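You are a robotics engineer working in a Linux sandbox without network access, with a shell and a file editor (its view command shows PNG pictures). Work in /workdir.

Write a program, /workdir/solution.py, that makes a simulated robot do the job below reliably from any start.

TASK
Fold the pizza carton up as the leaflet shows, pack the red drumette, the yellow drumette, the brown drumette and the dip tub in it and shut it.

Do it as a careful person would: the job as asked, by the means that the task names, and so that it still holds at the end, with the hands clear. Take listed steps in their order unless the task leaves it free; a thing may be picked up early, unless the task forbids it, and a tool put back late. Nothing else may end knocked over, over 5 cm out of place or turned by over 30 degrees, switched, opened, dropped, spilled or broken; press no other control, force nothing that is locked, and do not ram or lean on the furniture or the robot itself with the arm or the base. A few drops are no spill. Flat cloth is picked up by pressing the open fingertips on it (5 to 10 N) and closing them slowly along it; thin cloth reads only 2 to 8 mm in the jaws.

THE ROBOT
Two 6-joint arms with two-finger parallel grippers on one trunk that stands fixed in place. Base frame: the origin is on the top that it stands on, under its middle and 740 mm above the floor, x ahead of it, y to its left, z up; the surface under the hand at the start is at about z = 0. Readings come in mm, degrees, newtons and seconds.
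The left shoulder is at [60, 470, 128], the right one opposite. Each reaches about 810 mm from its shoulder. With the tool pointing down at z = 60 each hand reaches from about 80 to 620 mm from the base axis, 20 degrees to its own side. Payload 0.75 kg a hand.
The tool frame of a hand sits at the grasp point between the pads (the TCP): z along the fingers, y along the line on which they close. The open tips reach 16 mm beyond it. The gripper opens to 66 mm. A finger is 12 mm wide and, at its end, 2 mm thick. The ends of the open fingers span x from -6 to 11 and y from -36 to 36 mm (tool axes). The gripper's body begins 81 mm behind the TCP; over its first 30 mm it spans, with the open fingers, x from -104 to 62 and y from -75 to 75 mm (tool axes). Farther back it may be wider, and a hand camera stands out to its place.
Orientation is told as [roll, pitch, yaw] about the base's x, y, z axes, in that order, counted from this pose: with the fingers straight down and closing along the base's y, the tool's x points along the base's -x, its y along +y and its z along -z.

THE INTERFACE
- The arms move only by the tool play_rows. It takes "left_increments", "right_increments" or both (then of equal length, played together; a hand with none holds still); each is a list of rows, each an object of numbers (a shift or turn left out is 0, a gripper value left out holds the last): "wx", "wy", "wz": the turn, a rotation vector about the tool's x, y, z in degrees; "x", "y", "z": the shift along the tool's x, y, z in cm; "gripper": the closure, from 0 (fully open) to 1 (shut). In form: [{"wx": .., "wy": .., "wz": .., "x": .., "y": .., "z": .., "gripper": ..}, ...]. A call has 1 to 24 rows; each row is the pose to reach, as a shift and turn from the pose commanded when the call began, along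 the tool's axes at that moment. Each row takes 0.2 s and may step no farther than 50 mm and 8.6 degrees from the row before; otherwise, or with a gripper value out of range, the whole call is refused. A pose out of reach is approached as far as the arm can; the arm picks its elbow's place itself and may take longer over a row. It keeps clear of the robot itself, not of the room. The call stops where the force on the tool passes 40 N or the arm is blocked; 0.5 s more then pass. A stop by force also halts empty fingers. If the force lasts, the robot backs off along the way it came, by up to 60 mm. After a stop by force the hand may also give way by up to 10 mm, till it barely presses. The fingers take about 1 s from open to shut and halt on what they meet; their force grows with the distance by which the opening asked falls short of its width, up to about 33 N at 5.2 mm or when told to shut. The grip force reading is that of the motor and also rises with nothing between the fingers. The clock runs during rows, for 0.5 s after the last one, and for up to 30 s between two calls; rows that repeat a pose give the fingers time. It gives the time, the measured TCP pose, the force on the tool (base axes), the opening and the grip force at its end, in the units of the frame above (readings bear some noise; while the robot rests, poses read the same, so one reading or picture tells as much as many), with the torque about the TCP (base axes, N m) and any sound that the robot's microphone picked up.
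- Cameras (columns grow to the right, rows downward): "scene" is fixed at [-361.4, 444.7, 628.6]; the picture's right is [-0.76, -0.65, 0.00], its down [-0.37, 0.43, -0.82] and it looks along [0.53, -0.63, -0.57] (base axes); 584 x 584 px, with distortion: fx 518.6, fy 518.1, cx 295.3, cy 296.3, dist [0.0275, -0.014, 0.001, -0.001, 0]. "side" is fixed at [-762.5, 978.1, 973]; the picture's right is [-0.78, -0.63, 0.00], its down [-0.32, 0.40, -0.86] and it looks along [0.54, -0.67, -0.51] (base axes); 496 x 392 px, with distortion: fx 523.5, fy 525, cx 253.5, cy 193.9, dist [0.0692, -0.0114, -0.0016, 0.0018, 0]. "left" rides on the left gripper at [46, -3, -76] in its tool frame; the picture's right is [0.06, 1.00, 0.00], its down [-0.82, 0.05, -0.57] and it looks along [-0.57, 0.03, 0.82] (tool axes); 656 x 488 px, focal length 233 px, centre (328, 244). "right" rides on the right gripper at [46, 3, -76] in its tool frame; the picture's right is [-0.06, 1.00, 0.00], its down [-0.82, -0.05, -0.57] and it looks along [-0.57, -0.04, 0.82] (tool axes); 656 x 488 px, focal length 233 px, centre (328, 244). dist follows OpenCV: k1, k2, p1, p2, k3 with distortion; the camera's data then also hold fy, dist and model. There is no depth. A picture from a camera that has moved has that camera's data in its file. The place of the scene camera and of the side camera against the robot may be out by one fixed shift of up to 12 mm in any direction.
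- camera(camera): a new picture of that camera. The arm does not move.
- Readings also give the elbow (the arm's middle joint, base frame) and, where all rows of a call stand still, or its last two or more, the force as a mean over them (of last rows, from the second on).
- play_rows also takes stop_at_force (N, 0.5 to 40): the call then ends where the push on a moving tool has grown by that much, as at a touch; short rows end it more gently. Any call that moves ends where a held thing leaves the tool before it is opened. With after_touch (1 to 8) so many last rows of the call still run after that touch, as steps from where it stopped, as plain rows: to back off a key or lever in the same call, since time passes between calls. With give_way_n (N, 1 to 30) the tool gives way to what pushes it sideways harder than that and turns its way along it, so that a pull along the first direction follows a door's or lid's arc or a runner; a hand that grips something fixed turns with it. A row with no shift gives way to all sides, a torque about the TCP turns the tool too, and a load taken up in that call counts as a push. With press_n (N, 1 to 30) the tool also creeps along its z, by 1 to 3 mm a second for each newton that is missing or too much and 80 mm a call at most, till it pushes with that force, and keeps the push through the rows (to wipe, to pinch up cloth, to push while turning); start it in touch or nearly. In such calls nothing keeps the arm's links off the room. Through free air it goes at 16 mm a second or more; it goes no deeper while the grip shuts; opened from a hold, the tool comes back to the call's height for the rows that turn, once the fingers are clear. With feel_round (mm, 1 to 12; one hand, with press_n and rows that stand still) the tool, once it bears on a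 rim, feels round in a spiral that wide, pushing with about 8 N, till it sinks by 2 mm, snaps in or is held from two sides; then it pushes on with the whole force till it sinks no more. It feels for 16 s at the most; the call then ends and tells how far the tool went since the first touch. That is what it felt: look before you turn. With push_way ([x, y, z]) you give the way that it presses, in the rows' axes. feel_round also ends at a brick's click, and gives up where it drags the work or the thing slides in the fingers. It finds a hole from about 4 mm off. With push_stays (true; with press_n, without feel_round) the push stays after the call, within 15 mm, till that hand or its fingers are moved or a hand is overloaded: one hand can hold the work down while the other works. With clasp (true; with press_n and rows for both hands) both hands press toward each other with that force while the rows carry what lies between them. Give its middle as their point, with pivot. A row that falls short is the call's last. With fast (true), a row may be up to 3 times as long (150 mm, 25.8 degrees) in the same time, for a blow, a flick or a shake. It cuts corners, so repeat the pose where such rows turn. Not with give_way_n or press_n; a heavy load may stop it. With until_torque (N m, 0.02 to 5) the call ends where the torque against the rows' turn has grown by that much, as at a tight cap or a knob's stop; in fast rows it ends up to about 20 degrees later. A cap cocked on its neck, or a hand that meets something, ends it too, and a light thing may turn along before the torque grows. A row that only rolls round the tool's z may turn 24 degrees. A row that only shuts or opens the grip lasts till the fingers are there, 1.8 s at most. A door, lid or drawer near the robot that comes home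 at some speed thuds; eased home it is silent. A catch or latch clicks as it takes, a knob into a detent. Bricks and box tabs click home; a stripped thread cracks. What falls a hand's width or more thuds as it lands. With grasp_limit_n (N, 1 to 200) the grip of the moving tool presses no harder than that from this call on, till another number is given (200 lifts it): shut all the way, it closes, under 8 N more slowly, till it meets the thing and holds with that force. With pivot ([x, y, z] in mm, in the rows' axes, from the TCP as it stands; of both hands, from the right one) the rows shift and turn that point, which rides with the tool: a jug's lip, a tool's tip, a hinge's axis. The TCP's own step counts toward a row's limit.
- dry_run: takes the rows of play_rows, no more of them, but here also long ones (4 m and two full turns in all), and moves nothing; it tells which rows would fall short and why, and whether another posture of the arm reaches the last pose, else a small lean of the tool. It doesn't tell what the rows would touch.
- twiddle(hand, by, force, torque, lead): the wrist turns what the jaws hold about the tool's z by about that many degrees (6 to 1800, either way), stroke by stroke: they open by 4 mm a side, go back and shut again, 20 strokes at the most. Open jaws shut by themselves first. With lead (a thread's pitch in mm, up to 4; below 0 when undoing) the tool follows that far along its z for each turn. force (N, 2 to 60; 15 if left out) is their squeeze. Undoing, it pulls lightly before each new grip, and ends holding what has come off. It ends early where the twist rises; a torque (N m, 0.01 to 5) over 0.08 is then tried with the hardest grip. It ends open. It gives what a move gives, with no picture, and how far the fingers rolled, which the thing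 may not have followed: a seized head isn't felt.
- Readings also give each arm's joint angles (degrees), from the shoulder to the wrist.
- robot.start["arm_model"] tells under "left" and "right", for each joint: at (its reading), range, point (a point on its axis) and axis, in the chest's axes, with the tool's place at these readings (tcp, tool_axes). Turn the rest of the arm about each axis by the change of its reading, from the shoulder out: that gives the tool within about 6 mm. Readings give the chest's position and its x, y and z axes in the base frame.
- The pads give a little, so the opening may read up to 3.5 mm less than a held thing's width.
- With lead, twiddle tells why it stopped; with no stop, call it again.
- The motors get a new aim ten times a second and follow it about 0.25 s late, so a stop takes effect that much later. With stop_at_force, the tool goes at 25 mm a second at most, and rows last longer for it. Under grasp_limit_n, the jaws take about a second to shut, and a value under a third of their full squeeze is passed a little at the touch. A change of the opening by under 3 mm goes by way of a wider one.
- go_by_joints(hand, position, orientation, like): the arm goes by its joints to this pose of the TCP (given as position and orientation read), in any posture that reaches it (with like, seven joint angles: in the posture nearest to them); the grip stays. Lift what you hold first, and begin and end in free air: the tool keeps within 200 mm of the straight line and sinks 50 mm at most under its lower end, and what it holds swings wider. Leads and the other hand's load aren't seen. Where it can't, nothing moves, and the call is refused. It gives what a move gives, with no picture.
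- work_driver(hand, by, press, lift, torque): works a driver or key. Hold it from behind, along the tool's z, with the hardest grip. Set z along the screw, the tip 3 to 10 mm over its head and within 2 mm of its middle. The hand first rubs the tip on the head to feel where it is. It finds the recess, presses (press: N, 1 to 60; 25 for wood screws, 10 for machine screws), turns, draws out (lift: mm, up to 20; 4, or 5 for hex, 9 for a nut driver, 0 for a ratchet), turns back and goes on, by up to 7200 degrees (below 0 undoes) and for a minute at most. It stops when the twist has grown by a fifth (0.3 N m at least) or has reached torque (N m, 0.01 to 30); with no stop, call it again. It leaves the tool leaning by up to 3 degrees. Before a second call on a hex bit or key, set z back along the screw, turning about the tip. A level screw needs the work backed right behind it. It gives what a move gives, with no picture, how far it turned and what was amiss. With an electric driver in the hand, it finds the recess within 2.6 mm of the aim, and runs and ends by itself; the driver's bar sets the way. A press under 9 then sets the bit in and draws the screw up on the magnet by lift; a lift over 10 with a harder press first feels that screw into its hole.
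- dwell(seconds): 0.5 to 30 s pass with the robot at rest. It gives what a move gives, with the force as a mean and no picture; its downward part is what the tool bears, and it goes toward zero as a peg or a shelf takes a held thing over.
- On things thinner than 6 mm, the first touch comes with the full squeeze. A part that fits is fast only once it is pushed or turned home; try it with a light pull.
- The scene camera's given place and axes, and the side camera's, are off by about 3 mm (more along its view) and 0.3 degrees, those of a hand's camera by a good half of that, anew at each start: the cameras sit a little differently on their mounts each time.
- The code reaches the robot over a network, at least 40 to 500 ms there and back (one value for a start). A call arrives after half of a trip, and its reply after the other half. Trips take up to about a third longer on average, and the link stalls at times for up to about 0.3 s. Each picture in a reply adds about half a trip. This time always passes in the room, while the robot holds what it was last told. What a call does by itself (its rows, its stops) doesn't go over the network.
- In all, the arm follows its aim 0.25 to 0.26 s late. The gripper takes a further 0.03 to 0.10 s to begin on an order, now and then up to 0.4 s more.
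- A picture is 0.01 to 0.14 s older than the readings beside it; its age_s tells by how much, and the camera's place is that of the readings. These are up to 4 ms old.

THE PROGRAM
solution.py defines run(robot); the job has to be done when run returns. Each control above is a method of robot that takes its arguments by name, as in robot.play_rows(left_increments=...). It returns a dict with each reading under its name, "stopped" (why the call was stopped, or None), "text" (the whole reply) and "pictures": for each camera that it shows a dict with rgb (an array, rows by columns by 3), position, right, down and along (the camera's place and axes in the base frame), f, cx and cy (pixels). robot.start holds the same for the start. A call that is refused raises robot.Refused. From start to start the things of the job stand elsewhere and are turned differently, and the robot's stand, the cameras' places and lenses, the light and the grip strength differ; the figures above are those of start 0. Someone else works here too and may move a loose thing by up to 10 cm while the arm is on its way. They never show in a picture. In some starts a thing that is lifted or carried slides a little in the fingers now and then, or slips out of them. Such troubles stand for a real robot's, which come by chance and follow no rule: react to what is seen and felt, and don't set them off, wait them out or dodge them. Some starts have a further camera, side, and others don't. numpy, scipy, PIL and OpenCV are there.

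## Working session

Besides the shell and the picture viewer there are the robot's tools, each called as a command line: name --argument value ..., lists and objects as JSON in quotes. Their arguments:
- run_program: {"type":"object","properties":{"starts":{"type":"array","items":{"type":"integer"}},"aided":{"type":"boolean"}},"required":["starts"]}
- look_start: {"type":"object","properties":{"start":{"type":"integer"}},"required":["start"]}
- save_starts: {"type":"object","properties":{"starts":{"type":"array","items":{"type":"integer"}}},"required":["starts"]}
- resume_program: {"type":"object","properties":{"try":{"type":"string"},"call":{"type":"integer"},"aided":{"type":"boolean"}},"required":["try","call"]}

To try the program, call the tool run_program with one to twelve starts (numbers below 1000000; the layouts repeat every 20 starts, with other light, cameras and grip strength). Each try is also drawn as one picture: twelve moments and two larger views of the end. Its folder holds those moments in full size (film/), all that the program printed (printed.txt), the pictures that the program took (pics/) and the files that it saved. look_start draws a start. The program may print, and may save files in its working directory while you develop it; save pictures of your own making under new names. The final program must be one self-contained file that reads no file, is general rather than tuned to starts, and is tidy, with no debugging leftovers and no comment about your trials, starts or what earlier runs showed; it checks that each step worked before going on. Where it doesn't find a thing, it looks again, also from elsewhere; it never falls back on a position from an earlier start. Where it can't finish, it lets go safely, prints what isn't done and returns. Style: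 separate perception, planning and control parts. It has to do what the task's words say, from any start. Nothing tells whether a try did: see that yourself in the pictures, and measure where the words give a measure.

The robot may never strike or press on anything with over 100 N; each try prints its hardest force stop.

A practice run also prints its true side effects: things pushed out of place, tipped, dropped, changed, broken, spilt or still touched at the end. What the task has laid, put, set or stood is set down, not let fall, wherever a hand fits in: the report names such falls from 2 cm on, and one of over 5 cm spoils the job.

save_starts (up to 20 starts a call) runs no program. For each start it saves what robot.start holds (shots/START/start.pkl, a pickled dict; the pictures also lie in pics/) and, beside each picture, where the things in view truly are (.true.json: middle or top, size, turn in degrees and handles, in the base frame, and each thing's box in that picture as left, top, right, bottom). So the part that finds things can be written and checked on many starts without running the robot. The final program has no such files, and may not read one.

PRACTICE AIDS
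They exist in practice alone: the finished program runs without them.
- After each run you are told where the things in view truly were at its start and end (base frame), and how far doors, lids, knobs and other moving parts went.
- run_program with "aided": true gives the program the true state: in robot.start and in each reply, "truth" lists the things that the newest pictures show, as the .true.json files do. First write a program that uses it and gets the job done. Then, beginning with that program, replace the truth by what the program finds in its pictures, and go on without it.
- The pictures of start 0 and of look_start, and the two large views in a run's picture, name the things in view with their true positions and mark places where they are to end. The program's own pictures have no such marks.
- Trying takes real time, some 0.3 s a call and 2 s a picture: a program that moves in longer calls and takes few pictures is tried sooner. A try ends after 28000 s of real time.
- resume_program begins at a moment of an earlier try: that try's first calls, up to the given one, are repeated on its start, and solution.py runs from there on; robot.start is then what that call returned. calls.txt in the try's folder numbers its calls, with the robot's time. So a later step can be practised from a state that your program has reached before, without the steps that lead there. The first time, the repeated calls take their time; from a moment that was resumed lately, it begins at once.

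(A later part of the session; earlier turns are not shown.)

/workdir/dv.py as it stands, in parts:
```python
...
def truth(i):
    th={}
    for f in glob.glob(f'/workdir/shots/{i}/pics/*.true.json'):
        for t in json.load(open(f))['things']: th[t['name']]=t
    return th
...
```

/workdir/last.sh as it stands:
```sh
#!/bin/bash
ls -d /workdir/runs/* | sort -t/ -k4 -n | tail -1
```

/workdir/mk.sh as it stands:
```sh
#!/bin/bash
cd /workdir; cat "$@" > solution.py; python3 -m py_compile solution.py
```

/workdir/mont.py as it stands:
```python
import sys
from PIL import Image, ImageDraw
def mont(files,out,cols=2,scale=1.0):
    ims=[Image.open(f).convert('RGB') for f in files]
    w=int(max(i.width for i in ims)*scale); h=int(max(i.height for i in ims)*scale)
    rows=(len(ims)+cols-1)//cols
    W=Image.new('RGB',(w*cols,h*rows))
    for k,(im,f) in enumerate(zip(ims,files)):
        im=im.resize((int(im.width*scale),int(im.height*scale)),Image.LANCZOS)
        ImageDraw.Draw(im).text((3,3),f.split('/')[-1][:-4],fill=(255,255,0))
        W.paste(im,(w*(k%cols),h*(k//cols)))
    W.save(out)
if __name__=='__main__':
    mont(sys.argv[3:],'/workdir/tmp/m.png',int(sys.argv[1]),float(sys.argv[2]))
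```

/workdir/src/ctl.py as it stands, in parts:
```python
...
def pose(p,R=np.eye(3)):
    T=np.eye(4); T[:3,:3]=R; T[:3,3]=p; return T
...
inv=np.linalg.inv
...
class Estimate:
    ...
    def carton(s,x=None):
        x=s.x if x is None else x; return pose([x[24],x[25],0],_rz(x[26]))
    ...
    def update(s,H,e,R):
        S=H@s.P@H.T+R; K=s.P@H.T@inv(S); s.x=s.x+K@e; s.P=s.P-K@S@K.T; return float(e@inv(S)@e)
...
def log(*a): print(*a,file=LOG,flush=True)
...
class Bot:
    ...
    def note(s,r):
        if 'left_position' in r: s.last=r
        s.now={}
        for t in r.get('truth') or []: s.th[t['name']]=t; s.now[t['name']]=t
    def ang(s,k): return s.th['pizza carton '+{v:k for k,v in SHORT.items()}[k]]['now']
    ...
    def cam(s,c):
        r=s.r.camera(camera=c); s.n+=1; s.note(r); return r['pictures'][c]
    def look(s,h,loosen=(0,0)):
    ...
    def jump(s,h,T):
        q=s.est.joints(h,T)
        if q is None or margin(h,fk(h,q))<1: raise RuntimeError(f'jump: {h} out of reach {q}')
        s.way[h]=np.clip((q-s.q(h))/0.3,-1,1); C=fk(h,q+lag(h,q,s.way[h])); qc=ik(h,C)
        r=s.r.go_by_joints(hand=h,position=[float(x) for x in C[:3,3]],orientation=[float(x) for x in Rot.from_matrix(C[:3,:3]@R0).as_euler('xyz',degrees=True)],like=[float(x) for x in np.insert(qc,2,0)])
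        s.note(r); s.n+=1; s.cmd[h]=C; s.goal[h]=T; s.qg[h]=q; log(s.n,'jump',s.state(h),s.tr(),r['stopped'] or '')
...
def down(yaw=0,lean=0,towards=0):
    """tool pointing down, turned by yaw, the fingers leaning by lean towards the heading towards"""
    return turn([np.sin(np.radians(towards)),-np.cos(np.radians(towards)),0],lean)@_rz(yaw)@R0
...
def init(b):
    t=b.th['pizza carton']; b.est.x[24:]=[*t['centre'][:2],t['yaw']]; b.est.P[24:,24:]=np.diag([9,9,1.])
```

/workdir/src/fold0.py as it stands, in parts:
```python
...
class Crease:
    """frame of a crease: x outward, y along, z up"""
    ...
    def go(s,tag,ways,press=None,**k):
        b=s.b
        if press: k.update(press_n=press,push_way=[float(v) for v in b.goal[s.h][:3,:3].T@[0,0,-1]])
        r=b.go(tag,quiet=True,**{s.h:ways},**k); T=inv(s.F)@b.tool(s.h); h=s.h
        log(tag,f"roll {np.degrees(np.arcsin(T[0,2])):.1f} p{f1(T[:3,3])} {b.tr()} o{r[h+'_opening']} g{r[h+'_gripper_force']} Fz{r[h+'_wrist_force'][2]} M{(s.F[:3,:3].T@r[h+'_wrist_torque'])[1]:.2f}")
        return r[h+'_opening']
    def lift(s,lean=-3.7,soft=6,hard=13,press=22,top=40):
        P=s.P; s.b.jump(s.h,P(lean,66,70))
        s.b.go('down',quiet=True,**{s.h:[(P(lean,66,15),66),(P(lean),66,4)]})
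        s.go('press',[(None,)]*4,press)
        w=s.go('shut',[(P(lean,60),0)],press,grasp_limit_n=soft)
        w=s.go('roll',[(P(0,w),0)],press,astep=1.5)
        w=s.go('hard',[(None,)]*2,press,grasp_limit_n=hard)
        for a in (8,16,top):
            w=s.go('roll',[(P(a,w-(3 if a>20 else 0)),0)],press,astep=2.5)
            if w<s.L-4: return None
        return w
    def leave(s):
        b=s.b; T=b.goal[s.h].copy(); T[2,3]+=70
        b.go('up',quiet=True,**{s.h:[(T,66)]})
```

```bash
cd /workdir && ls runs/003_start17 runs/003_start17/pics runs/004_start17/pics runs/002_start0/pics; cat runs/023_start17/log.txt; python3 -c "
from dv import *
for k,t in truth(0).items(): print(json.dumps(t))
"
```

```text
runs/002_start0/pics:
000_left.json
000_left.png
000_right.json
000_right.png
000_scene.json
000_scene.png
000_side.json
000_side.png
002_right.json
002_right.png
005_right.json
005_right.png
008_left.json
008_left.png
009_scene.json
009_scene.png

runs/003_start17:
calls.txt
film
film.png
log.txt
pics
printed.txt
solution.py

runs/003_start17/pics:
000_left.json
000_left.png
000_right.json
000_right.png
000_scene.json
000_scene.png
000_side.json
000_side.png
002_right.json
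002_right.png
004_right.json
004_right.png
005_scene.json
005_scene.png
015_right.json
015_right.png
016_scene.json
016_scene.png
018_scene.json
018_scene.png
020_scene.json
020_scene.png
022_scene.json
022_scene.png
024_scene.json
024_scene.png
026_scene.json
026_scene.png

runs/004_start17/pics:
000_left.json
000_left.png
000_right.json
000_right.png
000_scene.json
000_scene.png
000_side.json
000_side.png
002_right.json
002_right.png
004_right.json
004_right.png
005_scene.json
005_scene.png
012_right.json
012_right.png
013_scene.json
013_scene.png
021_right.json
021_right.png
022_scene.json
022_scene.png
1 jump  R[-0.7 19.4 130.7] e[-0.7 -0.6 0.7] r[-0.1 0.1 -0.1] F[-2.5 -2.6 0.0] o66.1 g0.1 C[142, -191, 2] y-159  
2 look right q0.48 n62 m4.3 d[5.3 -2.9 -3.5 0.6 2.1 2.8] carton[142.6 -193.6 -159.5] C[142, -191, 2] y-159 
3 jump  R[-40.5 -2.6 90.5] e[-0.2 0.5 0.5] r[0.1 -0.3 0.1] F[-3.0 -3.1 1.2] o66.1 g0.0 C[142, -191, 2] y-159  
4 look right q0.54 n52 m2.9 d[1.1 1.4 0.8 -0.0 -0.2 0.2] carton[143.1 -194.0 -159.6] C[142, -191, 2] y-159 
5 jump  R[-60.4 25.8 89.5] e[-0.1 -0.3 -0.5] r[-0.1 -0.1 -0.0] F[3.2 3.1 -0.3] o66.1 g0.2 C[142, -191, 2] y-159  
6 look right q0.54 n58 m1.0 d[0.1 0.1 0.5 -0.1 0.1 0.0] carton[143.1 -194.3 -159.6] C[142, -191, 2] y-159 
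LS margin (40.40504923357048, 90)
LS -4 13 6 13 18 10 2.5 0 | r-3.2 a0.0 o54.1 g1.6 F4 | r0.3 a3.6 o49.7 g6.2 F18 | r0.5 a3.8 o49.3 g12.8 F20 | r16.9 a21.2 o48.6 g10.3 F24
15 jump  R[-110.7 -2.8 94.4] e[0.8 0.2 -1.1] r[0.1 -0.1 0.1] F[0.2 0.8 -3.7] o65.7 g0.1 C[137, -192, 2] y-159 LS4  
16 look right q0.45 n30 m5.0 d[5.4 2.5 -0.6 0.0 -0.2 -0.8] carton[138.2 -193.7 -159.1] C[137, -192, 2] y-159 LS4 
LS margin (40.284734873520904, 90)
LS -4 13 6 10 18 10 2.5 0 | r-3.1 a4.0 o54.3 g1.5 F3 | r-0.1 a7.4 o48.1 g4.9 F17 | r0.1 a7.6 o47.9 g10.1 F19 | r16.8 a24.8 o47.2 g9.4 F22
25 jump  R[-111.1 -2.7 94.4] e[0.4 0.3 -1.1] r[0.0 -0.0 0.0] F[0.3 0.2 -2.8] o65.8 g0.0 C[122, -198, 2] y-157 LS8  
26 look right q0.43 n30 m5.2 d[17.3 1.9 1.8 0.1 0.7 -1.0] carton[121.8 -198.9 -157.9] C[122, -198, 2] y-157 LS8 
LS margin (38.66396363967763, 90)
LS -4 13 6 17 18 10 2.5 0 | r-3.0 a8.3 o51.2 g3.7 F4 | r0.3 a11.7 o45.7 g8.0 F19 | r0.5 a11.9 o45.4 g15.7 F20 | r16.7 a28.2 o44.7 g15.5 F24
34 jump  R[-111.0 -3.2 95.0] e[0.5 -0.2 -0.5] r[0.2 0.3 -0.0] F[3.7 2.9 -1.6] o65.9 g0.1 C[103, -207, 2] y-156 LS9  
35 look right q0.48 n29 m8.4 d[21.9 1.5 1.4 0.1 1.0 -1.5] carton[101.9 -207.4 -156.2] C[103, -207, 2] y-156 LS9 
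LS margin (36.48675153874942, 90)
LS -4 4 6 13 16 0 2.5 0 | r-3.3 a9.0 o46.1 g5.2 F4 | r-0.0 a12.0 o45.7 g3.9 F20 | r0.1 a12.2 o45.3 g12.6 F17 | r15.2 a27.3 o44.9 g11.9 F21
43 jump  R[-120.1 -3.1 94.5] e[0.4 -0.1 -1.0] r[0.3 0.1 0.2] F[3.9 2.4 -1.1] o65.7 g0.0 C[99, -209, 2] y-155 LS9  
44 look right q0.45 n29 m8.7 d[4.8 1.5 -2.0 0.2 -0.1 -1.2] carton[98.5 -209.4 -155.2] C[99, -209, 2] y-155 LS9 
LS margin (35.94901201107939, 90)
LS -4 4 6 13 16 10 2.5 0 | r-3.4 a9.3 o45.5 g8.7 F2 | r-0.2 a12.6 o44.7 g4.4 F22 | r0.0 a12.7 o43.8 g11.8 F15 | r16.3 a28.9 o43.5 g10.9 F20
52 jump  R[-120.3 -3.0 94.7] e[0.2 0.0 -0.8] r[0.1 0.1 0.2] F[4.0 1.2 -1.3] o65.9 g0.2 C[85, -216, 2] y-153 LS10  
53 look right q0.44 n27 m12.2 d[16.3 2.1 3.9 0.1 1.1 -1.0] carton[82.8 -214.7 -153.8] C[85, -216, 2] y-153 LS10 
LS margin (34.77159852395158, 90)
LS -4 4 6 17 16 10 5 0 | r-3.4 a10.7 o44.1 g4.9 F1 | r-0.2 a14.1 o41.8 g6.8 F18 | r0.3 a14.6 o41.4 g16.3 F17 | r16.5 a30.8 o41.1 g15.0 F20
61 jump  R[-120.5 -2.6 94.9] e[0.0 0.4 -0.6] r[0.2 0.2 0.2] F[2.3 3.0 -0.4] o66.1 g0.1 C[68, -226, 2] y-152 LS11  
62 look right q0.48 n25 m18.9 d[19.8 -0.4 4.2 0.1 1.3 -0.5] carton[65.3 -225.1 -152.7] C[68, -226, 2] y-152 LS11 
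LS margin (32.90846515008391, 90)
LS -4 13 6 13 0 10 2.5 5 | r-2.9 a10.9 o56.1 g1.2 F4 | r-0.7 a14.0 o47.0 g4.0 F6 | r-0.3 a15.5 o42.5 g11.5 F8 | r15.2 a32.9 o36.1 g12.4 F11
70 jump  R[-110.9 -2.5 94.8] e[0.6 0.5 -0.7] r[-0.0 0.4 -0.0] F[2.5 2.5 -1.3] o66.0 g0.1 C[40, -243, 2] y-151 LS12  
71 look failed 0.14353798929805173 30.648945109328057
LS margin (32.90846515008391, 90)
LS -4 4 6 13 0 10 2.5 5 | r-3.3 a4.5 o45.3 g0.7 F5 | r-1.2 a4.5 o29.6 g1.2 F6 | r-0.7 a4.5 o11.9 g0.1 F3 | r14.2 a4.7 o0.0 g9.2 F1
79 jump  R[-120.3 -2.8 94.9] e[0.2 0.2 -0.6] r[0.0 0.2 0.4] F[3.0 2.4 -0.5] o65.6 g0.1 C[29, -278, 2] y-140 LS10  
80 look failed 0.18282898261093858 22.905213855296942
LS margin (32.90846515008391, 90)
LS -4 4 6 17 0 0 5 5 | r-3.0 a10.1 o45.9 g1.3 F2 | r-1.1 a10.1 o26.8 g0.3 F0 | r-1.1 a10.1 o1.9 g0.2 F0 | r14.0 a10.1 o0.1 g9.5 F1
88 jump  R[-120.2 -3.2 94.7] e[0.3 -0.2 -0.8] r[0.0 0.1 0.2] F[3.2 2.1 -1.0] o65.4 g0.0 C[26, -282, 2] y-140 LS10  
89 look failed 0.05808406520316968 23.87995567484327
LS margin (32.90846515008391, 90)
LS -4 13 6 10 0 0 2.5 6 | r-3.0 a10.3 o56.4 g1.8 F4 | r-1.0 a10.3 o40.1 g0.7 F2 | r-0.7 a10.3 o26.9 g1.2 F2 | r13.8 a10.3 o0.3 g25.6 F-1
97 jump  R[-111.1 -2.9 95.1] e[0.4 0.1 -0.4] r[0.3 0.3 -0.0] F[2.9 1.9 -1.0] o66.0 g0.0 C[26, -282, 2] y-140 LS10  
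98 look failed 0.20220843771677627 22.946952895728295
{"name": "pizza carton", "centre": [32.0, -186.0, 2.0], "size": [183.0, 173.0, 3.0], "yaw": 175.0, "tilt": 0, "foot_top_z": [0.0, 3.0]}
{"name": "red drumette", "centre": [246.0, 200.0, 18.0], "size": [82.0, 37.0, 28.0], "yaw": 30.0, "tilt": 0, "foot_top_z": [4.0, 32.0], "box": [440, 0, 492, 86]}
{"name": "pizza carton inside", "top": [31.0, -188.0, 3.0], "size": [156.0, 136.0], "yaw": 175.0}
{"name": "yellow drumette", "centre": [281.0, 148.0, 19.0], "size": [82.0, 37.0, 29.0], "yaw": -148.0, "tilt": 0, "foot_top_z": [4.0, 33.0], "box": [374, 22, 428, 125]}
{"name": "brown drumette", "centre": [315.0, 98.0, 18.0], "size": [82.0, 36.0, 28.0], "yaw": 38.0, "tilt": 0, "foot_top_z": [4.0, 32.0], "box": [308, 69, 366, 153]}
{"name": "dip tub", "centre": [302.0, -92.0, 17.0], "size": [52.0, 52.0, 33.0], "yaw": 98.0, "tilt": 0, "foot_top_z": [0.0, 33.0], "box": [104, 51, 177, 119]}
{"name": "leaflet", "centre": [476.0, -276.0, 133.0], "size": [420.0, 193.0, 265.0], "yaw": -93.0, "tilt": 0, "foot_top_z": [0.0, 265.0], "box": [0, 152, 228, 372]}
{"name": "oblong dish", "centre": [281.0, 149.0, 6.0], "size": [125.0, 200.0, 12.0], "yaw": 34.0, "tilt": 0, "foot_top_z": [0.0, 12.0], "box": [279, 0, 524, 181]}
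{"name": "pizza carton left side", "centre": [147.0, -197.0, 2.0], "moves": "turns", "axis": [-0.1, -1.0, 0.0], "pivot": [123.0, -195.0, 2.0], "now": 0.0, "shut_open": [90.0, 0.0]}
{"name": "pizza carton left back ear", "centre": [136.0, -307.0, 2.0], "handles": [[124.0, -326.0, 2.0]], "moves": "turns", "axis": [-1.0, 0.1, 0.0], "pivot": [139.0, -280.0, 2.0], "now": 0.0, "shut_open": [90.0, 0.0]}
{"name": "pizza carton left front ear", "centre": [157.0, -85.0, 2.0], "handles": [[150.0, -62.0, 2.0]], "moves": "turns", "axis": [1.0, -0.1, 0.0], "pivot": [155.0, -114.0, 2.0], "now": -0.0, "shut_open": [90.0, 0.0]}
{"name": "pizza carton inner wall", "centre": [47.0, -22.0, 2.0], "handles": [[49.0, -6.0, 2.0]], "moves": "turns", "axis": [1.0, -0.1, 0.0], "pivot": [45.0, -45.0, 2.0], "now": -0.0, "shut_open": [90.0, 0.0]}
{"name": "pizza carton left lid wing", "centre": [116.0, -414.0, 2.0], "handles": [[128.0, -427.0, 2.0]], "moves": "turns", "axis": [-0.1, -1.0, 0.0], "pivot": [98.0, -410.0, 2.0], "now": 0.0, "shut_open": [90.0, 0.0]}
{"name": "pizza carton wall top", "centre": [45.0, -48.0, 2.0], "moves": "turns", "axis": [1.0, -0.1, 0.0], "pivot": [44.0, -52.0, 2.0], "now": -0.0, "shut_open": [90.0, 0.0]}
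{"name": "pizza carton front wall", "centre": [42.0, -76.0, 2.0], "moves": "turns", "axis": [1.0, -0.1, 0.0], "pivot": [40.0, -100.0, 2.0], "now": -0.0, "shut_open": [90.0, 0.0]}
{"name": "pizza carton back wall", "centre": [21.0, -296.0, 2.0], "moves": "turns", "axis": [-1.0, 0.1, 0.0], "pivot": [23.0, -272.0, 2.0], "now": -0.0, "shut_open": [90.0, 0.0]}
```

```bash
cd /workdir && python3 mont.py 2 1 runs/002_start0/pics/002_right.png runs/002_start0/pics/005_right.png runs/002_start0/pics/008_left.png runs/003_start17/pics/002_right.png; python3 -c "
from dv import *
t=truth(0)
for i in range(20):
  for k,v in truth(i).items():
    if 'handles' in v and i in (3,17): 
      c=truth(i)['pizza carton']; a=np.radians(c['yaw']); R=np.array([[np.cos(a),np.sin(a)],[-np.sin(a),np.cos(a)]])
      print(i,k,[ (R@(np.array(h[:2])-c['centre'][:2])).round(0) for h in v['handles']])
"
```

```text
3 pizza carton left front ear [array([-105., -136.])]
3 pizza carton inner wall [array([   1., -180.])]
3 pizza carton left back ear [array([-107.,  130.])]
3 pizza carton right front ear [array([ 112., -134.])]
17 pizza carton left back ear [array([-105.,  131.])]
17 pizza carton left lid wing [array([-118.,  232.])]
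17 pizza carton left front ear [array([-107., -134.])]
17 pizza carton inner wall [array([  -2., -180.])]
```

View /workdir/tmp/m.png

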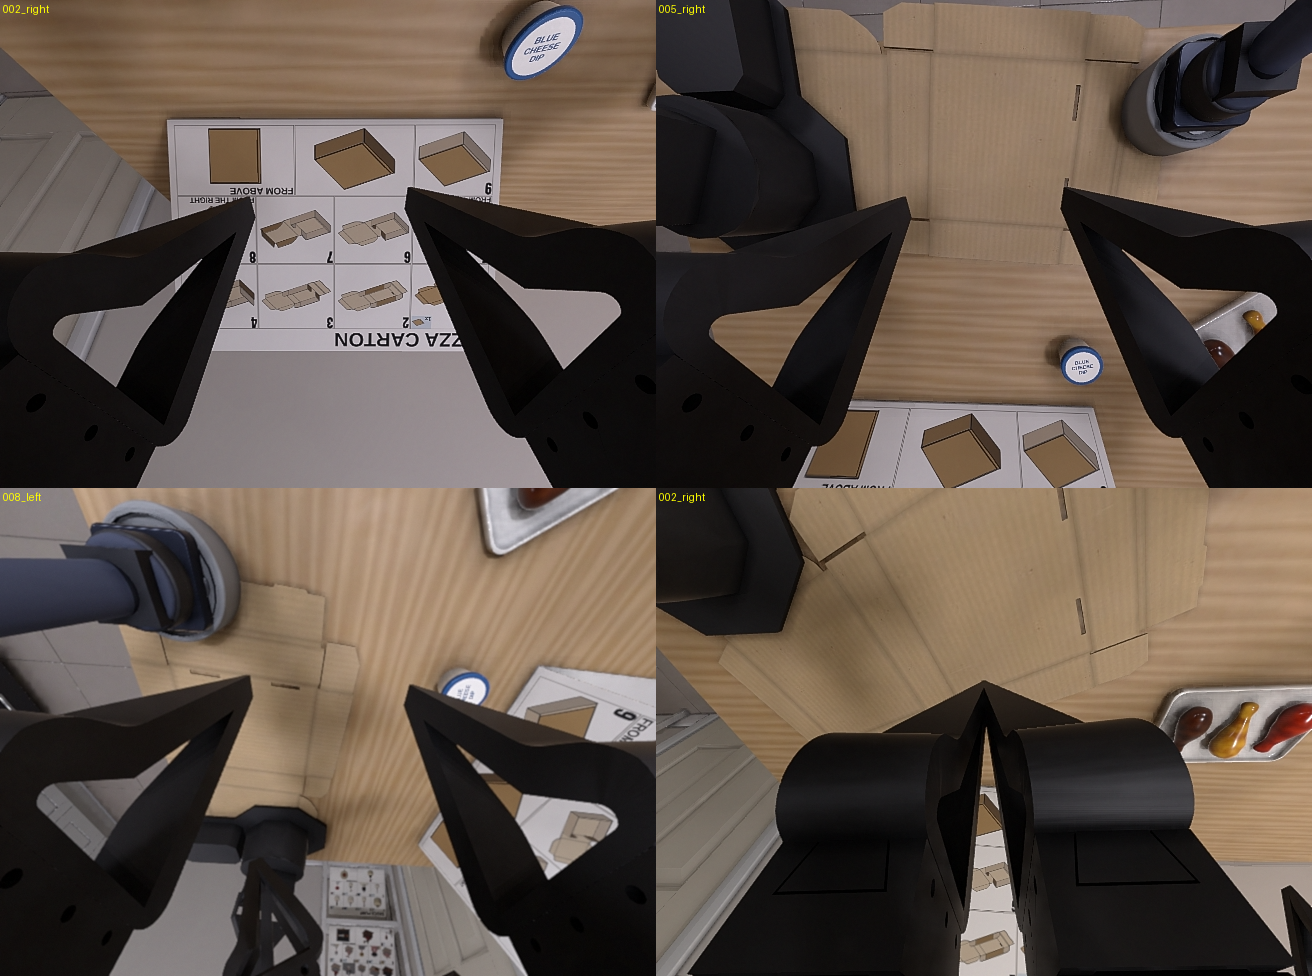

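```bash
cd /workdir && python3 - <<'E'
s=open('src/fold0.py').read()
a=s.index('    def lift'); b=s.index('    def leave')
s=s[:a]+'''    def lift(s,lean=-4,soft=6,hard=13,press=18,top=40,drag=10):
        P=s.P; s.b.jump(s.h,P(lean,66,70))
        s.b.go('down',quiet=True,**{s.h:[(P(lean,66,15),66),(P(lean),66,4)]})
        s.go('press',[(None,)]*4,press)
        w=s.go('shut',[(P(lean,61),0)],press,grasp_limit_n=soft)
        w=s.go('roll',[(P(-1.5,w),0)],press,astep=1.5)
        w=s.go('hard',[(None,)]*2,press,grasp_limit_n=hard)
        s.d+=drag
        w=s.go('roll',[(P(14,w),0)],press,astep=2.5)
        if w<s.L-4: return None
        w=s.go('roll',[(P(top,w-3),0)],press,astep=3)
        if w<s.L-8: return None
        return w
'''+s[b:]
open('src/fold0.py','w').write(s)
E
cat > exp/e12.py <<'E'
def run(robot):
    b=Bot(robot); init(b); C=b.est.carton()
    for p,R in (((0,20,130),down(200,15,0)),((-40,0,90),down(130,10,-90)),((-60,30,90),down(290,15,90))):
        b.jump('right',C@pose(p,R)); b.look('right')
    for name,kw in (('LS',{}),):
        c=Crease(b,name); P=c.P; go=c.go
        w=c.lift(**kw)
        if w:
            go('open',[(P(40,w+5),w+5),(P(15,62),62),(P(-2,62),62)],press=12,astep=5)
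            w=go('shut',[(P(-2,57),0)],grasp_limit_n=10,press=18)
            for a in (20,45): w=go('roll',[(P(a,w-3),0)],astep=4,press=18)
            go('open',[(P(45,w+5),w+5),(P(15,60),60),(P(-2,60),60)],press=12,astep=5)
            for w in (45,38,31,24,17,10,5): go(f'w{w}',[(P(-2,w),w),(None,)],press=18,step=2,grasp_limit_n=200)
            go('open',[(P(-2,60),60)],press=12,step=4)
            go('hold',[(None,)]*15)
        c.leave()
        b.cam('right')
E
./mk.sh src/kin.py src/vis0.py src/vis1.py src/ctl.py src/fold0.py exp/e12.py
```

```text
(no output)
```

run_program --starts '[17]' --aided true

```text
start 17: the program ran to its end; ended at 23 s after 16 calls; force stops 0; side effects: none; picture: runs/024_start17/film.png
truly, at the start (base frame, mm): pizza carton middle [142.0, -191.0, 2.0], turned -159.0 degrees; red drumette middle [309.0, 193.0, 18.0], turned -4.0 degrees; pizza carton inside top [143.0, -193.0, 3.0], turned -159.0 degrees; yellow drumette middle [309.0, 130.0, 19.0], turned 178.0 degrees; brown drumette middle [310.0, 70.0, 18.0], turned 4.0 degrees; dip tub middle [354.0, -98.0, 17.0], turned -83.0 degrees; leaflet middle [525.0, -262.0, 133.0], turned -99.0 degrees; oblong dish middle [310.0, 131.0, 6.0], turned 0.0 degrees; pizza carton left back ear middle [289.0, -254.0, 2.0], turned to 0.0 degrees (shut 90.0, open 0.0); pizza carton left side middle [251.0, -150.0, 2.0], turned to 0.0 degrees (shut 90.0, open 0.0); pizza carton left lid wing middle [319.0, -359.0, 2.0], turned to 0.0 degrees (shut 90.0, open 0.0); pizza carton left front ear middle [211.0, -45.0, 2.0], turned to -0.0 degrees (shut 90.0, open 0.0); pizza carton back wall middle [181.0, -295.0, 2.0], turned to -0.0 degrees (shut 90.0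, open 0.0); pizza carton lid middle [219.0, -394.0, 2.0], turned to 0.0 degrees (shut 90.0, open 0.0); pizza carton inner wall middle [84.0, -37.0, 2.0], turned to 0.0 degrees (shut 90.0, open 0.0); pizza carton wall top middle [94.0, -62.0, 2.0], turned to -0.0 degrees (shut 90.0, open 0.0)
truly, at the end (base frame, mm): pizza carton middle [130.0, -196.0, 2.0], turned -158.0 degrees; red drumette middle [309.0, 193.0, 18.0], turned -4.0 degrees; pizza carton inside top [131.0, -197.0, 3.0], turned -158.0 degrees; yellow drumette middle [309.0, 130.0, 19.0], turned 178.0 degrees; brown drumette middle [310.0, 70.0, 18.0], turned 4.0 degrees; dip tub middle [354.0, -98.0, 17.0], turned -83.0 degrees; pizza carton left side middle [237.0, -153.0, 6.0], turned to 10.0 degrees (shut 90.0, open 0.0); pizza carton left front ear middle [195.0, -49.0, 6.0], turned to 0.0 degrees (shut 90.0, open 0.0); pizza carton left back ear middle [278.0, -255.0, 6.0], turned to 0.0 degrees (shut 90.0, open 0.0); pizza carton front wall middle [89.0, -93.0, 2.0], turned to 0.2 degrees (shut 90.0, open 0.0); pizza carton back wall middle [172.0, -299.0, 2.0], turned to 0.0 degrees (shut 90.0, open 0.0); pizza carton wall top middle [79.0, -68.0, 2.0], turned to -0.0 degrees (shut 90.0, open 0.0); pizza carton inner wall middle [69.0, -43.0, 2.0], turned to -0.0 degrees (shut 90.0, open 0.0); oblong dish middle [310.0, 131.0, 6.0], turned 0.0 degrees; pizza carton right side middle [23.0, -239.0, 2.0], turned to 0.1 degrees (shut 90.0, open 0.0); pizza carton left lid wing middle [311.0, -360.0, 2.0], turned to 0.0 degrees (shut 90.0, open 0.0)
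truly, parts that move: pizza carton left back ear turns from 90 (shut) to 0 (open) degrees: 0 at the start, 0 to 0 on the way, 0 at the end; pizza carton left side turns from 90 (shut) to 0 (open) degrees: 0 at the start, 0 to 20.7 on the way, 10 at the end; pizza carton left lid wing turns from 90 (shut) to 0 (open) degrees: 0 at the start, 0 to 0 on the way, 0 at the end; pizza carton left front ear turns from 90 (shut) to 0 (open) degrees: -0 at the start, -0 to -0 on the way, 0 at the end; pizza carton back wall turns from 90 (shut) to 0 (open) degrees: -0 at the start, -0 to 0.2 on the way, 0 at the end; pizza carton lid turns from 90 (shut) to 0 (open) degrees: 0 at the start, 0 to 0 on the way, 0 at the end; pizza carton inner wall turns from 90 (shut) to 0 (open) degrees: 0 at the start, 0 to 0 on the way, -0 at the end; pizza carton wall top turns from 90 (shut) to 0 (open) degrees: -0 at the start, -0 to -0 on the way, -0 at the end
```

```bash
cd /workdir && cat $(./last.sh)/log.txt
```

```text
1 jump  R[-1.2 19.4 130.5] e[-1.2 -0.6 0.5] r[-0.0 0.2 -0.2] F[-2.5 -2.6 0.0] o66.1 g0.1 C[142, -191, 2] y-159  
2 look right q0.48 n62 m4.4 d[5.0 -2.7 -3.7 0.7 2.2 2.8] carton[142.9 -193.6 -159.5] C[142, -191, 2] y-159 
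3 jump  R[-40.2 -3.0 90.5] e[-0.1 0.2 0.5] r[0.0 -0.3 0.1] F[-2.9 -3.1 1.2] o66.1 g0.0 C[142, -191, 2] y-159  
4 look right q0.55 n51 m2.1 d[1.3 0.9 0.8 -0.1 -0.2 0.1] carton[143.4 -193.7 -159.6] C[142, -191, 2] y-159 
5 jump  R[-59.7 25.9 89.2] e[0.2 -0.4 -0.8] r[-0.0 0.1 -0.0] F[3.2 3.1 -0.3] o66.1 g0.2 C[142, -191, 2] y-159  
6 look right q0.53 n60 m1.8 d[0.5 0.3 0.7 -0.2 0.0 0.0] carton[143.3 -194.3 -159.5] C[142, -191, 2] y-159 
LS margin (40.3853131102683, 90)
7 jump  R[-112.1 -2.2 83.0] e[0.4 0.8 -0.1] r[0.4 -0.1 0.1] F[3.4 2.5 -0.2] o66.1 g0.0 C[142, -191, 2] y-159  
press roll -3.7 p[20.6 2.4 17.0] C[142, -191, 2] y-159  o64.3 g0.1 Fz22.7 M-0.56
shut roll -3.1 p[22.5 2.7 16.8] C[142, -191, 2] y-159  o56.6 g1.0 Fz3.7 M-0.04
roll roll -0.2 p[20.2 3.3 17.7] C[140, -192, 2] y-159 LS3  o50.3 g4.1 Fz18.2 M0.71
hard roll 0.3 p[20.0 3.4 18.0] C[140, -192, 2] y-159 LS3  o49.7 g12.2 Fz18.1 M0.67
roll roll 16.9 p[11.2 6.1 24.6] C[136, -192, 2] y-159 LS21  o49.0 g11.8 Fz23.7 M0.65
roll roll 41.0 p[-12.4 8.3 19.9] C[134, -191, 2] y-158 LS10  o15.6 g0.0 Fz17.7 M0.00
```

```bash
cd /workdir && python3 - <<'E'
s=open('src/fold0.py').read()
s=s.replace("""        w=s.go('roll',[(P(14,w),0)],press,astep=2.5)
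        if w<s.L-4: return None
        w=s.go('roll',[(P(top,w-3),0)],press,astep=3)
""","""        w=s.go('roll',[(P(14,w),0),(P(top,w-3),0)],press,astep=2.5)
""")
s=s.replace("k.update(press_n=press,","k.update(press_n=press,push_stays=True,")
open('src/fold0.py','w').write(s)
E
./mk.sh src/kin.py src/vis0.py src/vis1.py src/ctl.py src/fold0.py exp/e12.py
```

```text
(no output)
```

run_program --starts '[17]' --aided true

```text
start 17: the program ran to its end; ended at 54 s after 29 calls; force stops 0; side effects: none; picture: runs/025_start17/film.png
truly, at the start (base frame, mm): pizza carton middle [142.0, -191.0, 2.0], turned -159.0 degrees; red drumette middle [309.0, 193.0, 18.0], turned -4.0 degrees; pizza carton inside top [143.0, -193.0, 3.0], turned -159.0 degrees; yellow drumette middle [309.0, 130.0, 19.0], turned 178.0 degrees; brown drumette middle [310.0, 70.0, 18.0], turned 4.0 degrees; dip tub middle [354.0, -98.0, 17.0], turned -83.0 degrees; leaflet middle [525.0, -262.0, 133.0], turned -99.0 degrees; oblong dish middle [310.0, 131.0, 6.0], turned 0.0 degrees; pizza carton left back ear middle [289.0, -254.0, 2.0], turned to 0.0 degrees (shut 90.0, open 0.0); pizza carton left side middle [251.0, -150.0, 2.0], turned to 0.0 degrees (shut 90.0, open 0.0); pizza carton left lid wing middle [319.0, -359.0, 2.0], turned to 0.0 degrees (shut 90.0, open 0.0); pizza carton left front ear middle [211.0, -45.0, 2.0], turned to -0.0 degrees (shut 90.0, open 0.0); pizza carton back wall middle [181.0, -295.0, 2.0], turned to -0.0 degrees (shut 90.0, open 0.0); pizza carton lid middle [219.0, -394.0, 2.0], turned to 0.0 degrees (shut 90.0, open 0.0); pizza carton inner wall middle [84.0, -37.0, 2.0], turned to 0.0 degrees (shut 90.0, open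 0.0); pizza carton wall top middle [94.0, -62.0, 2.0], turned to -0.0 degrees (shut 90.0, open 0.0)
truly, at the end (base frame, mm): pizza carton middle [118.0, -196.0, 2.0], turned -158.0 degrees; red drumette middle [309.0, 193.0, 18.0], turned -4.0 degrees; pizza carton inside top [119.0, -197.0, 3.0], turned -158.0 degrees; yellow drumette middle [309.0, 130.0, 19.0], turned 178.0 degrees; brown drumette middle [310.0, 70.0, 18.0], turned 4.0 degrees; dip tub middle [354.0, -98.0, 17.0], turned -83.0 degrees; pizza carton left side middle [220.0, -155.0, 18.0], turned to 42.1 degrees (shut 90.0, open 0.0); pizza carton left back ear middle [260.0, -258.0, 18.0], turned to 0.0 degrees (shut 90.0, open 0.0); pizza carton left front ear middle [178.0, -51.0, 18.0], turned to 0.0 degrees (shut 90.0, open 0.0); pizza carton back wall middle [159.0, -299.0, 2.0], turned to -0.0 degrees (shut 90.0, open 0.0); pizza carton front wall middle [77.0, -93.0, 2.0], turned to 0.1 degrees (shut 90.0, open 0.0); pizza carton wall top middle [67.0, -67.0, 2.0], turned to -0.0 degrees (shut 90.0, open 0.0); oblong dish middle [310.0, 131.0, 6.0], turned 0.0 degrees; pizza carton inner wall middle [57.0, -42.0, 2.0], turned to -0.0 degrees (shut 90.0, open 0.0); pizza carton left lid wing middle [297.0, -360.0, 2.0], turned to 0.0 degrees (shut 90.0, open 0.0); pizza carton right side middle [11.0, -238.0, 2.0], turned to 0.2 degrees (shut 90.0, open 0.0)
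truly, parts that move: pizza carton left back ear turns from 90 (shut) to 0 (open) degrees: 0 at the start, 0 to 0 on the way, 0 at the end; pizza carton left side turns from 90 (shut) to 0 (open) degrees: 0 at the start, 0 to 81.3 on the way, 42.1 at the end; pizza carton left lid wing turns from 90 (shut) to 0 (open) degrees: 0 at the start, 0 to 0 on the way, 0 at the end; pizza carton left front ear turns from 90 (shut) to 0 (open) degrees: -0 at the start, -0 to -0 on the way, 0 at the end; pizza carton back wall turns from 90 (shut) to 0 (open) degrees: -0 at the start, -0 to 0.2 on the way, -0 at the end; pizza carton lid turns from 90 (shut) to 0 (open) degrees: 0 at the start, 0 to 0 on the way, 0 at the end; pizza carton inner wall turns from 90 (shut) to 0 (open) degrees: 0 at the start, 0 to 0 on the way, -0 at the end; pizza carton wall top turns from 90 (shut) to 0 (open) degrees: -0 at the start, -0 to -0 on the way, -0 at the end
```

```bash
cd /workdir && tail -n +8 $(./last.sh)/log.txt
```

```text
7 jump  R[-111.7 -2.3 83.0] e[0.8 0.7 -0.1] r[0.2 -0.2 0.3] F[3.5 2.4 -0.2] o66.1 g0.0 C[142, -191, 2] y-159  
press roll -4.0 p[21.0 2.8 17.2] C[142, -191, 2] y-159  o64.8 g0.0 Fz19.9 M-0.44
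shut roll -3.2 p[20.7 3.7 16.7] C[139, -193, 2] y-159  o49.2 g0.3 Fz3.6 M-0.25
roll roll 0.5 p[19.1 3.6 18.1] C[137, -194, 2] y-159 LS4  o44.8 g4.1 Fz19.2 M0.65
hard roll 0.6 p[18.9 3.8 18.1] C[137, -194, 2] y-159 LS4  o44.5 g11.9 Fz19.2 M0.63
roll roll 42.7 p[-6.5 9.3 30.0] C[128, -192, 2] y-159 LS45  o44.2 g11.1 Fz32.8 M0.51
open roll 0.3 p[16.0 9.3 18.1] C[125, -194, 2] y-158 LS16  o61.6 g0.0 Fz15.9 M0.31
shut roll -0.6 p[9.6 9.0 17.5] C[125, -194, 2] y-158 LS16  o49.2 g0.1 Fz12.3 M0.27
roll roll 22.2 p[-1.4 9.4 25.4] C[125, -194, 2] y-158 LS39  o43.8 g9.3 Fz22.8 M0.63
roll roll 46.7 p[-13.6 9.5 29.4] C[125, -194, 2] y-158 LS64  o42.9 g8.2 Fz23.9 M0.36
open roll 0.1 p[13.8 10.3 17.8] C[125, -194, 2] y-158 LS30  o59.9 g0.1 Fz19.0 M0.42
w45 roll 0.3 p[6.5 10.1 18.0] C[125, -194, 2] y-158 LS30  o45.4 g0.1 Fz19.1 M0.54
w38 roll 0.5 p[3.7 10.2 18.2] C[125, -194, 2] y-158 LS30  o39.4 g11.6 Fz17.9 M0.41
w31 roll 1.2 p[3.8 10.1 20.3] C[125, -194, 2] y-158 LS33  o35.9 g16.8 Fz20.3 M0.31
w24 roll 1.5 p[3.3 10.4 22.9] C[124, -194, 2] y-158 LS38  o30.6 g22.8 Fz19.5 M0.28
23 w17 R[-83.0 -10.3 22.7] e[-5.4 -7.3 4.5] r[-2.2 2.3 0.3] F[-0.2 0.1 -0.1] o20.4 g1.8 C[121, -195, 2] y-158 LS59  {'stopped': 'stopped in row 3 (right hand): the held thing left the tool; the commanded pose is now the measured '}
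w17 roll 0.3 p[-8.5 10.3 22.7] C[121, -195, 2] y-158 LS59  o20.4 g1.8 Fz-0.1 M0.08
24 w10 R[-78.8 -11.1 18.2] e[-4.8 -8.1 -0.1] r[-2.1 1.8 0.1] F[0.4 0.8 -0.3] o14.2 g1.7 C[123, -193, 2] y-159 LS70  {'stopped': 'stopped in row 8 (right hand): the held thing left the tool; the commanded pose is now the measured '}
w10 roll -0.2 p[-12.7 11.1 18.2] C[123, -193, 2] y-159 LS70  o14.2 g1.7 Fz-0.3 M0.11
25 w5 R[-77.5 -11.4 18.2] e[-6.0 -8.4 -0.2] r[-2.4 2.3 -0.0] F[-1.5 -0.3 2.5] o5.3 g1.5 C[125, -191, 2] y-159 LS81  {'stopped': 'stopped in row 7 (right hand): the held thing left the tool; the commanded pose is now the measured '}
w5 roll 0.3 p[-14.0 11.4 18.2] C[125, -191, 2] y-159 LS81  o5.3 g1.5 Fz2.5 M0.17
open roll -1.3 p[6.3 11.3 17.1] C[118, -195, 2] y-158 LS42  o60.7 g2.9 Fz16.5 M0.47
hold roll -1.4 p[6.9 11.1 17.3] C[118, -195, 2] y-158 LS42  o60.4 g3.3 Fz13.9 M0.44
```

```bash
cd /workdir
cat > exp/e13.py <<'E'
def sync(b):
    t=b.th['pizza carton']; b.est.x[24:]=[*t['centre'][:2],t['yaw']]
def run(robot):
    b=Bot(robot); init(b); b.est.P[24:,24:]=np.diag([.2,.2,.1]); C=b.est.carton()
    for p,R in (((0,20,130),down(200,15,0)),((-40,0,90),down(130,10,-90)),((-60,30,90),down(290,15,90))):
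        b.jump('right',C@pose(p,R)); b.look('right')
    c=Crease(b,'LS'); P=c.P; go=c.go
    w=c.lift()
    go('open',[(P(40,w+5),w+5),(P(15,62),62),(P(-2,62),62)],press=12,astep=5)
    c.leave(); b.cam('right'); sync(b); c=Crease(b,'LS',flip=c.yaw); go=c.go
    G=lambda el,r=27,dx=0,dz=0: c.F@pose([dx,0,dz])@inv(c.F)@c.G(el,r+15.5)
    b.jump('right',G(42,27,30,50))
    go('in',[(G(42,27,30),40),(G(42),40,6)],grasp_limit_n=200)
    go('shut',[(None,0)])
    b.cam('right')
    for top in (75,100,120,135,147):
        go(f'fold{top}',[(G(a),0) for a in range(45,top+1,5) if a>b.ang('LS')]+[(G(top),0)])
        go('hold',[(None,)]*10)
        back=int(0.62*(top-22))+5
        go('back',[(G(a),0) for a in range(top,back,-5)])
        go('open',[(None,30),(None,)])
        go('shut',[(None,0)])
    go('fold',[(G(a),0) for a in range(85,148,5)]+[(G(147),0)])
    robot.dwell(seconds=30)
    go('back',[(G(a),0) for a in range(147,88,-5)])
    go('open',[(None,30),(None,)])
    for k in range(3):
        b.note(robot.dwell(seconds=20)); go('wait',[(None,)])
    c.leave(); b.cam('right')
E
./mk.sh src/kin.py src/vis0.py src/vis1.py src/ctl.py src/fold0.py exp/e13.py
```

```text
(no output)
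```

run_program --starts '[17]' --aided true

```text
start 17: the program crashed; ended at 21 s after 13 calls; force stops 0; side effects: wing box is still touched; picture: runs/026_start17/film.png
truly, at the start (base frame, mm): pizza carton middle [142.0, -191.0, 2.0], turned -159.0 degrees; red drumette middle [309.0, 193.0, 18.0], turned -4.0 degrees; pizza carton inside top [143.0, -193.0, 3.0], turned -159.0 degrees; yellow drumette middle [309.0, 130.0, 19.0], turned 178.0 degrees; brown drumette middle [310.0, 70.0, 18.0], turned 4.0 degrees; dip tub middle [354.0, -98.0, 17.0], turned -83.0 degrees; leaflet middle [525.0, -262.0, 133.0], turned -99.0 degrees; oblong dish middle [310.0, 131.0, 6.0], turned 0.0 degrees; pizza carton left back ear middle [289.0, -254.0, 2.0], turned to 0.0 degrees (shut 90.0, open 0.0); pizza carton left side middle [251.0, -150.0, 2.0], turned to 0.0 degrees (shut 90.0, open 0.0); pizza carton left lid wing middle [319.0, -359.0, 2.0], turned to 0.0 degrees (shut 90.0, open 0.0); pizza carton left front ear middle [211.0, -45.0, 2.0], turned to -0.0 degrees (shut 90.0, open 0.0); pizza carton back wall middle [181.0, -295.0, 2.0], turned to -0.0 degrees (shut 90.0, open 0.0); pizza carton lid middle [219.0, -394.0, 2.0], turned to 0.0 degrees (shut 90.0, open 0.0); pizza carton inner wall middle [84.0, -37.0, 2.0], turned to 0.0 degrees (shut 90.0, open 0.0); pizza carton wall top middle [94.0, -62.0, 2.0], turned to -0.0 degrees (shut 90.0, open 0.0)
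truly, at the end (base frame, mm): pizza carton middle [137.0, -190.0, 2.0], turned -158.0 degrees; red drumette middle [309.0, 193.0, 18.0], turned -4.0 degrees; pizza carton inside top [138.0, -191.0, 3.0], turned -158.0 degrees; yellow drumette middle [309.0, 130.0, 19.0], turned 178.0 degrees; brown drumette middle [310.0, 70.0, 18.0], turned 4.0 degrees; dip tub middle [354.0, -98.0, 17.0], turned -83.0 degrees; pizza carton left side middle [244.0, -147.0, 6.0], turned to 11.7 degrees (shut 90.0, open 0.0); pizza carton left front ear middle [202.0, -43.0, 6.0], turned to 0.1 degrees (shut 90.0, open 0.0); pizza carton left back ear middle [285.0, -250.0, 6.0], turned to 0.0 degrees (shut 90.0, open 0.0); pizza carton front wall middle [96.0, -87.0, 2.0], turned to 0.3 degrees (shut 90.0, open 0.0); pizza carton back wall middle [178.0, -293.0, 2.0], turned to 0.1 degrees (shut 90.0, open 0.0); pizza carton wall top middle [86.0, -61.0, 2.0], turned to -0.0 degrees (shut 90.0, open 0.0); pizza carton inner wall middle [76.0, -36.0, 2.0], turned to -0.0 degrees (shut 90.0, open 0.0); pizza carton right side middle [30.0, -233.0, 2.0], turned to 0.1 degrees (shut 90.0, open 0.0); oblong dish middle [310.0, 131.0, 6.0], turned 0.0 degrees; pizza carton right front ear middle [-12.0, -128.0, 2.0], turned to 0.1 degrees (shut 90.0, open 0.0)
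truly, parts that move: pizza carton left back ear turns from 90 (shut) to 0 (open) degrees: 0 at the start, 0 to 0 on the way, 0 at the end; pizza carton left side turns from 90 (shut) to 0 (open) degrees: 0 at the start, 0 to 11.7 on the way, 11.7 at the end; pizza carton left lid wing turns from 90 (shut) to 0 (open) degrees: 0 at the start, 0 to 0 on the way, 0 at the end; pizza carton left front ear turns from 90 (shut) to 0 (open) degrees: -0 at the start, -0 to 0.1 on the way, 0.1 at the end; pizza carton back wall turns from 90 (shut) to 0 (open) degrees: -0 at the start, -0 to 0.1 on the way, 0.1 at the end; pizza carton lid turns from 90 (shut) to 0 (open) degrees: 0 at the start, 0 to 0 on the way, 0 at the end; pizza carton inner wall turns from 90 (shut) to 0 (open) degrees: 0 at the start, 0 to 0 on the way, -0 at the end; pizza carton wall top turns from 90 (shut) to 0 (open) degrees: -0 at the start, -0 to -0 on the way, -0 at the end
Traceback (most recent call last):
  File "solution.py", line 352, in run
    go('open',[(P(40,w+5),w+5),(P(15,62),62),(P(-2,62),62)],press=12,astep=5)
                     ~^~
TypeError: unsupported operand type(s) for +: 'NoneType' and 'int'
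```

```bash
cd /workdir && tail -n +8 $(./last.sh)/log.txt
```

```text
7 jump  R[-112.0 -1.9 82.8] e[0.5 1.1 -0.3] r[0.2 -0.0 0.0] F[3.4 2.5 -0.2] o66.1 g0.0 C[142, -191, 2] y-159  
press roll -3.8 p[21.0 2.8 16.7] C[142, -191, 2] y-159  o64.8 g0.0 Fz21.2 M-0.41
shut roll -3.1 p[21.5 3.3 16.2] C[142, -192, 2] y-159  o54.7 g1.3 Fz2.5 M-0.12
roll roll 0.2 p[20.0 3.3 17.3] C[139, -193, 2] y-159 LS4  o49.9 g6.5 Fz20.3 M0.74
hard roll 0.4 p[19.9 3.4 17.5] C[139, -193, 2] y-159 LS4  o49.6 g12.1 Fz20.7 M0.77
roll roll 41.1 p[-13.6 9.1 15.5] C[137, -190, 2] y-158 LS12  o3.0 g0.0 Fz15.7 M-0.09
```

```bash
cd /workdir && python3 - <<'E'
s=open('src/fold0.py').read()
s=s.replace("w=s.go('roll',[(P(14,w),0),(P(top,w-3),0)],press,astep=2.5)","w=s.go('roll',[(P(14,w),0),(P(top,w-1),0)],press,astep=4)").replace("top=40","top=30")
open('src/fold0.py','w').write(s)
s=open('exp/e13.py').read()
s=s.replace("go('open',[(P(40,w+5),w+5),(P(15,62),62),(P(-2,62),62)],press=12,astep=5)","if w: go('back',[(P(8,w),0),(P(4,62),62)],press=12,astep=6)")
s=s.replace("""    b.jump('right',G(42,27,30,50))
    go('in',[(G(42,27,30),40),(G(42),40,6)],grasp_limit_n=200)
""","""    th=np.radians(b.ang('LS')); el=35; x=48*np.cos(th)-(48*np.sin(th)-2)/np.tan(np.radians(el-6)); log('tip x',x)
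    Q=lambda x,z=2: c.P(el-90,30,z,x,) @ pose([0,-30*np.sign(c.P(0)[:3,1]@c.F[:3,0]),0])
    b.jump('right',Q(60,50))
    go('in',[(Q(60),30),(Q(x),30,5)],grasp_limit_n=200)
    r0=x+2; G0=G; G=lambda el,r=r0: G0(el,r)
    go('shut',[(G(el-4),0,3)])
""").replace("    go('shut',[(None,0)])\n    b.cam","    b.cam")
open('exp/e13.py','w').write(s)
E
./mk.sh src/kin.py src/vis0.py src/vis1.py src/ctl.py src/fold0.py exp/e13.py
```

```text
(no output)
```

run_program --starts '[17]' --aided true

```text
start 17: the program ran to its end; ended at 200 s after 58 calls; force stops 0; side effects: none; picture: runs/027_start17/film.png
truly, at the start (base frame, mm): pizza carton middle [142.0, -191.0, 2.0], turned -159.0 degrees; red drumette middle [309.0, 193.0, 18.0], turned -4.0 degrees; pizza carton inside top [143.0, -193.0, 3.0], turned -159.0 degrees; yellow drumette middle [309.0, 130.0, 19.0], turned 178.0 degrees; brown drumette middle [310.0, 70.0, 18.0], turned 4.0 degrees; dip tub middle [354.0, -98.0, 17.0], turned -83.0 degrees; leaflet middle [525.0, -262.0, 133.0], turned -99.0 degrees; oblong dish middle [310.0, 131.0, 6.0], turned 0.0 degrees; pizza carton left back ear middle [289.0, -254.0, 2.0], turned to 0.0 degrees (shut 90.0, open 0.0); pizza carton left side middle [251.0, -150.0, 2.0], turned to 0.0 degrees (shut 90.0, open 0.0); pizza carton left lid wing middle [319.0, -359.0, 2.0], turned to 0.0 degrees (shut 90.0, open 0.0); pizza carton left front ear middle [211.0, -45.0, 2.0], turned to -0.0 degrees (shut 90.0, open 0.0); pizza carton back wall middle [181.0, -295.0, 2.0], turned to -0.0 degrees (shut 90.0, open 0.0); pizza carton lid middle [219.0, -394.0, 2.0], turned to 0.0 degrees (shut 90.0, open 0.0); pizza carton inner wall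 middle [84.0, -37.0, 2.0], turned to 0.0 degrees (shut 90.0, open 0.0); pizza carton wall top middle [94.0, -62.0, 2.0], turned to -0.0 degrees (shut 90.0, open 0.0)
truly, at the end (base frame, mm): pizza carton middle [124.0, -201.0, 2.0], turned -157.0 degrees; red drumette middle [309.0, 193.0, 18.0], turned -4.0 degrees; pizza carton inside top [125.0, -202.0, 3.0], turned -157.0 degrees; yellow drumette middle [309.0, 130.0, 19.0], turned 178.0 degrees; brown drumette middle [310.0, 70.0, 18.0], turned 4.0 degrees; dip tub middle [335.0, -109.0, 17.0], turned -83.0 degrees; pizza carton left side middle [230.0, -156.0, 6.0], turned to 11.1 degrees (shut 90.0, open 0.0); pizza carton left back ear middle [273.0, -257.0, 6.0], turned to 0.0 degrees (shut 90.0, open 0.0); pizza carton left front ear middle [186.0, -52.0, 6.0], turned to 0.1 degrees (shut 90.0, open 0.0); pizza carton back wall middle [168.0, -303.0, 2.0], turned to 0.0 degrees (shut 90.0, open 0.0); pizza carton front wall middle [81.0, -99.0, 2.0], turned to 0.4 degrees (shut 90.0, open 0.0); pizza carton wall top middle [70.0, -74.0, 2.0], turned to -0.0 degrees (shut 90.0, open 0.0); oblong dish middle [310.0, 131.0, 6.0], turned 0.0 degrees; pizza carton inner wall middle [60.0, -49.0, 2.0], turned to -0.0 degrees (shut 90.0, open 0.0); pizza carton right side middle [18.0, -246.0, 2.0], turned to 0.1 degrees (shut 90.0, open 0.0); pizza carton left lid wing middle [307.0, -361.0, 2.0], turned to 0.0 degrees (shut 90.0, open 0.0)
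truly, parts that move: pizza carton left back ear turns from 90 (shut) to 0 (open) degrees: 0 at the start, 0 to 0 on the way, 0 at the end; pizza carton left side turns from 90 (shut) to 0 (open) degrees: 0 at the start, 0 to 36 on the way, 11.1 at the end; pizza carton left lid wing turns from 90 (shut) to 0 (open) degrees: 0 at the start, 0 to 0 on the way, 0 at the end; pizza carton left front ear turns from 90 (shut) to 0 (open) degrees: -0 at the start, -0 to 0.1 on the way, 0.1 at the end; pizza carton back wall turns from 90 (shut) to 0 (open) degrees: -0 at the start, -0 to 0.2 on the way, 0 at the end; pizza carton lid turns from 90 (shut) to 0 (open) degrees: 0 at the start, 0 to 0 on the way, -0 at the end; pizza carton inner wall turns from 90 (shut) to 0 (open) degrees: 0 at the start, 0 to 0 on the way, -0 at the end; pizza carton wall top turns from 90 (shut) to 0 (open) degrees: -0 at the start, -0 to -0 on the way, -0 at the end
```

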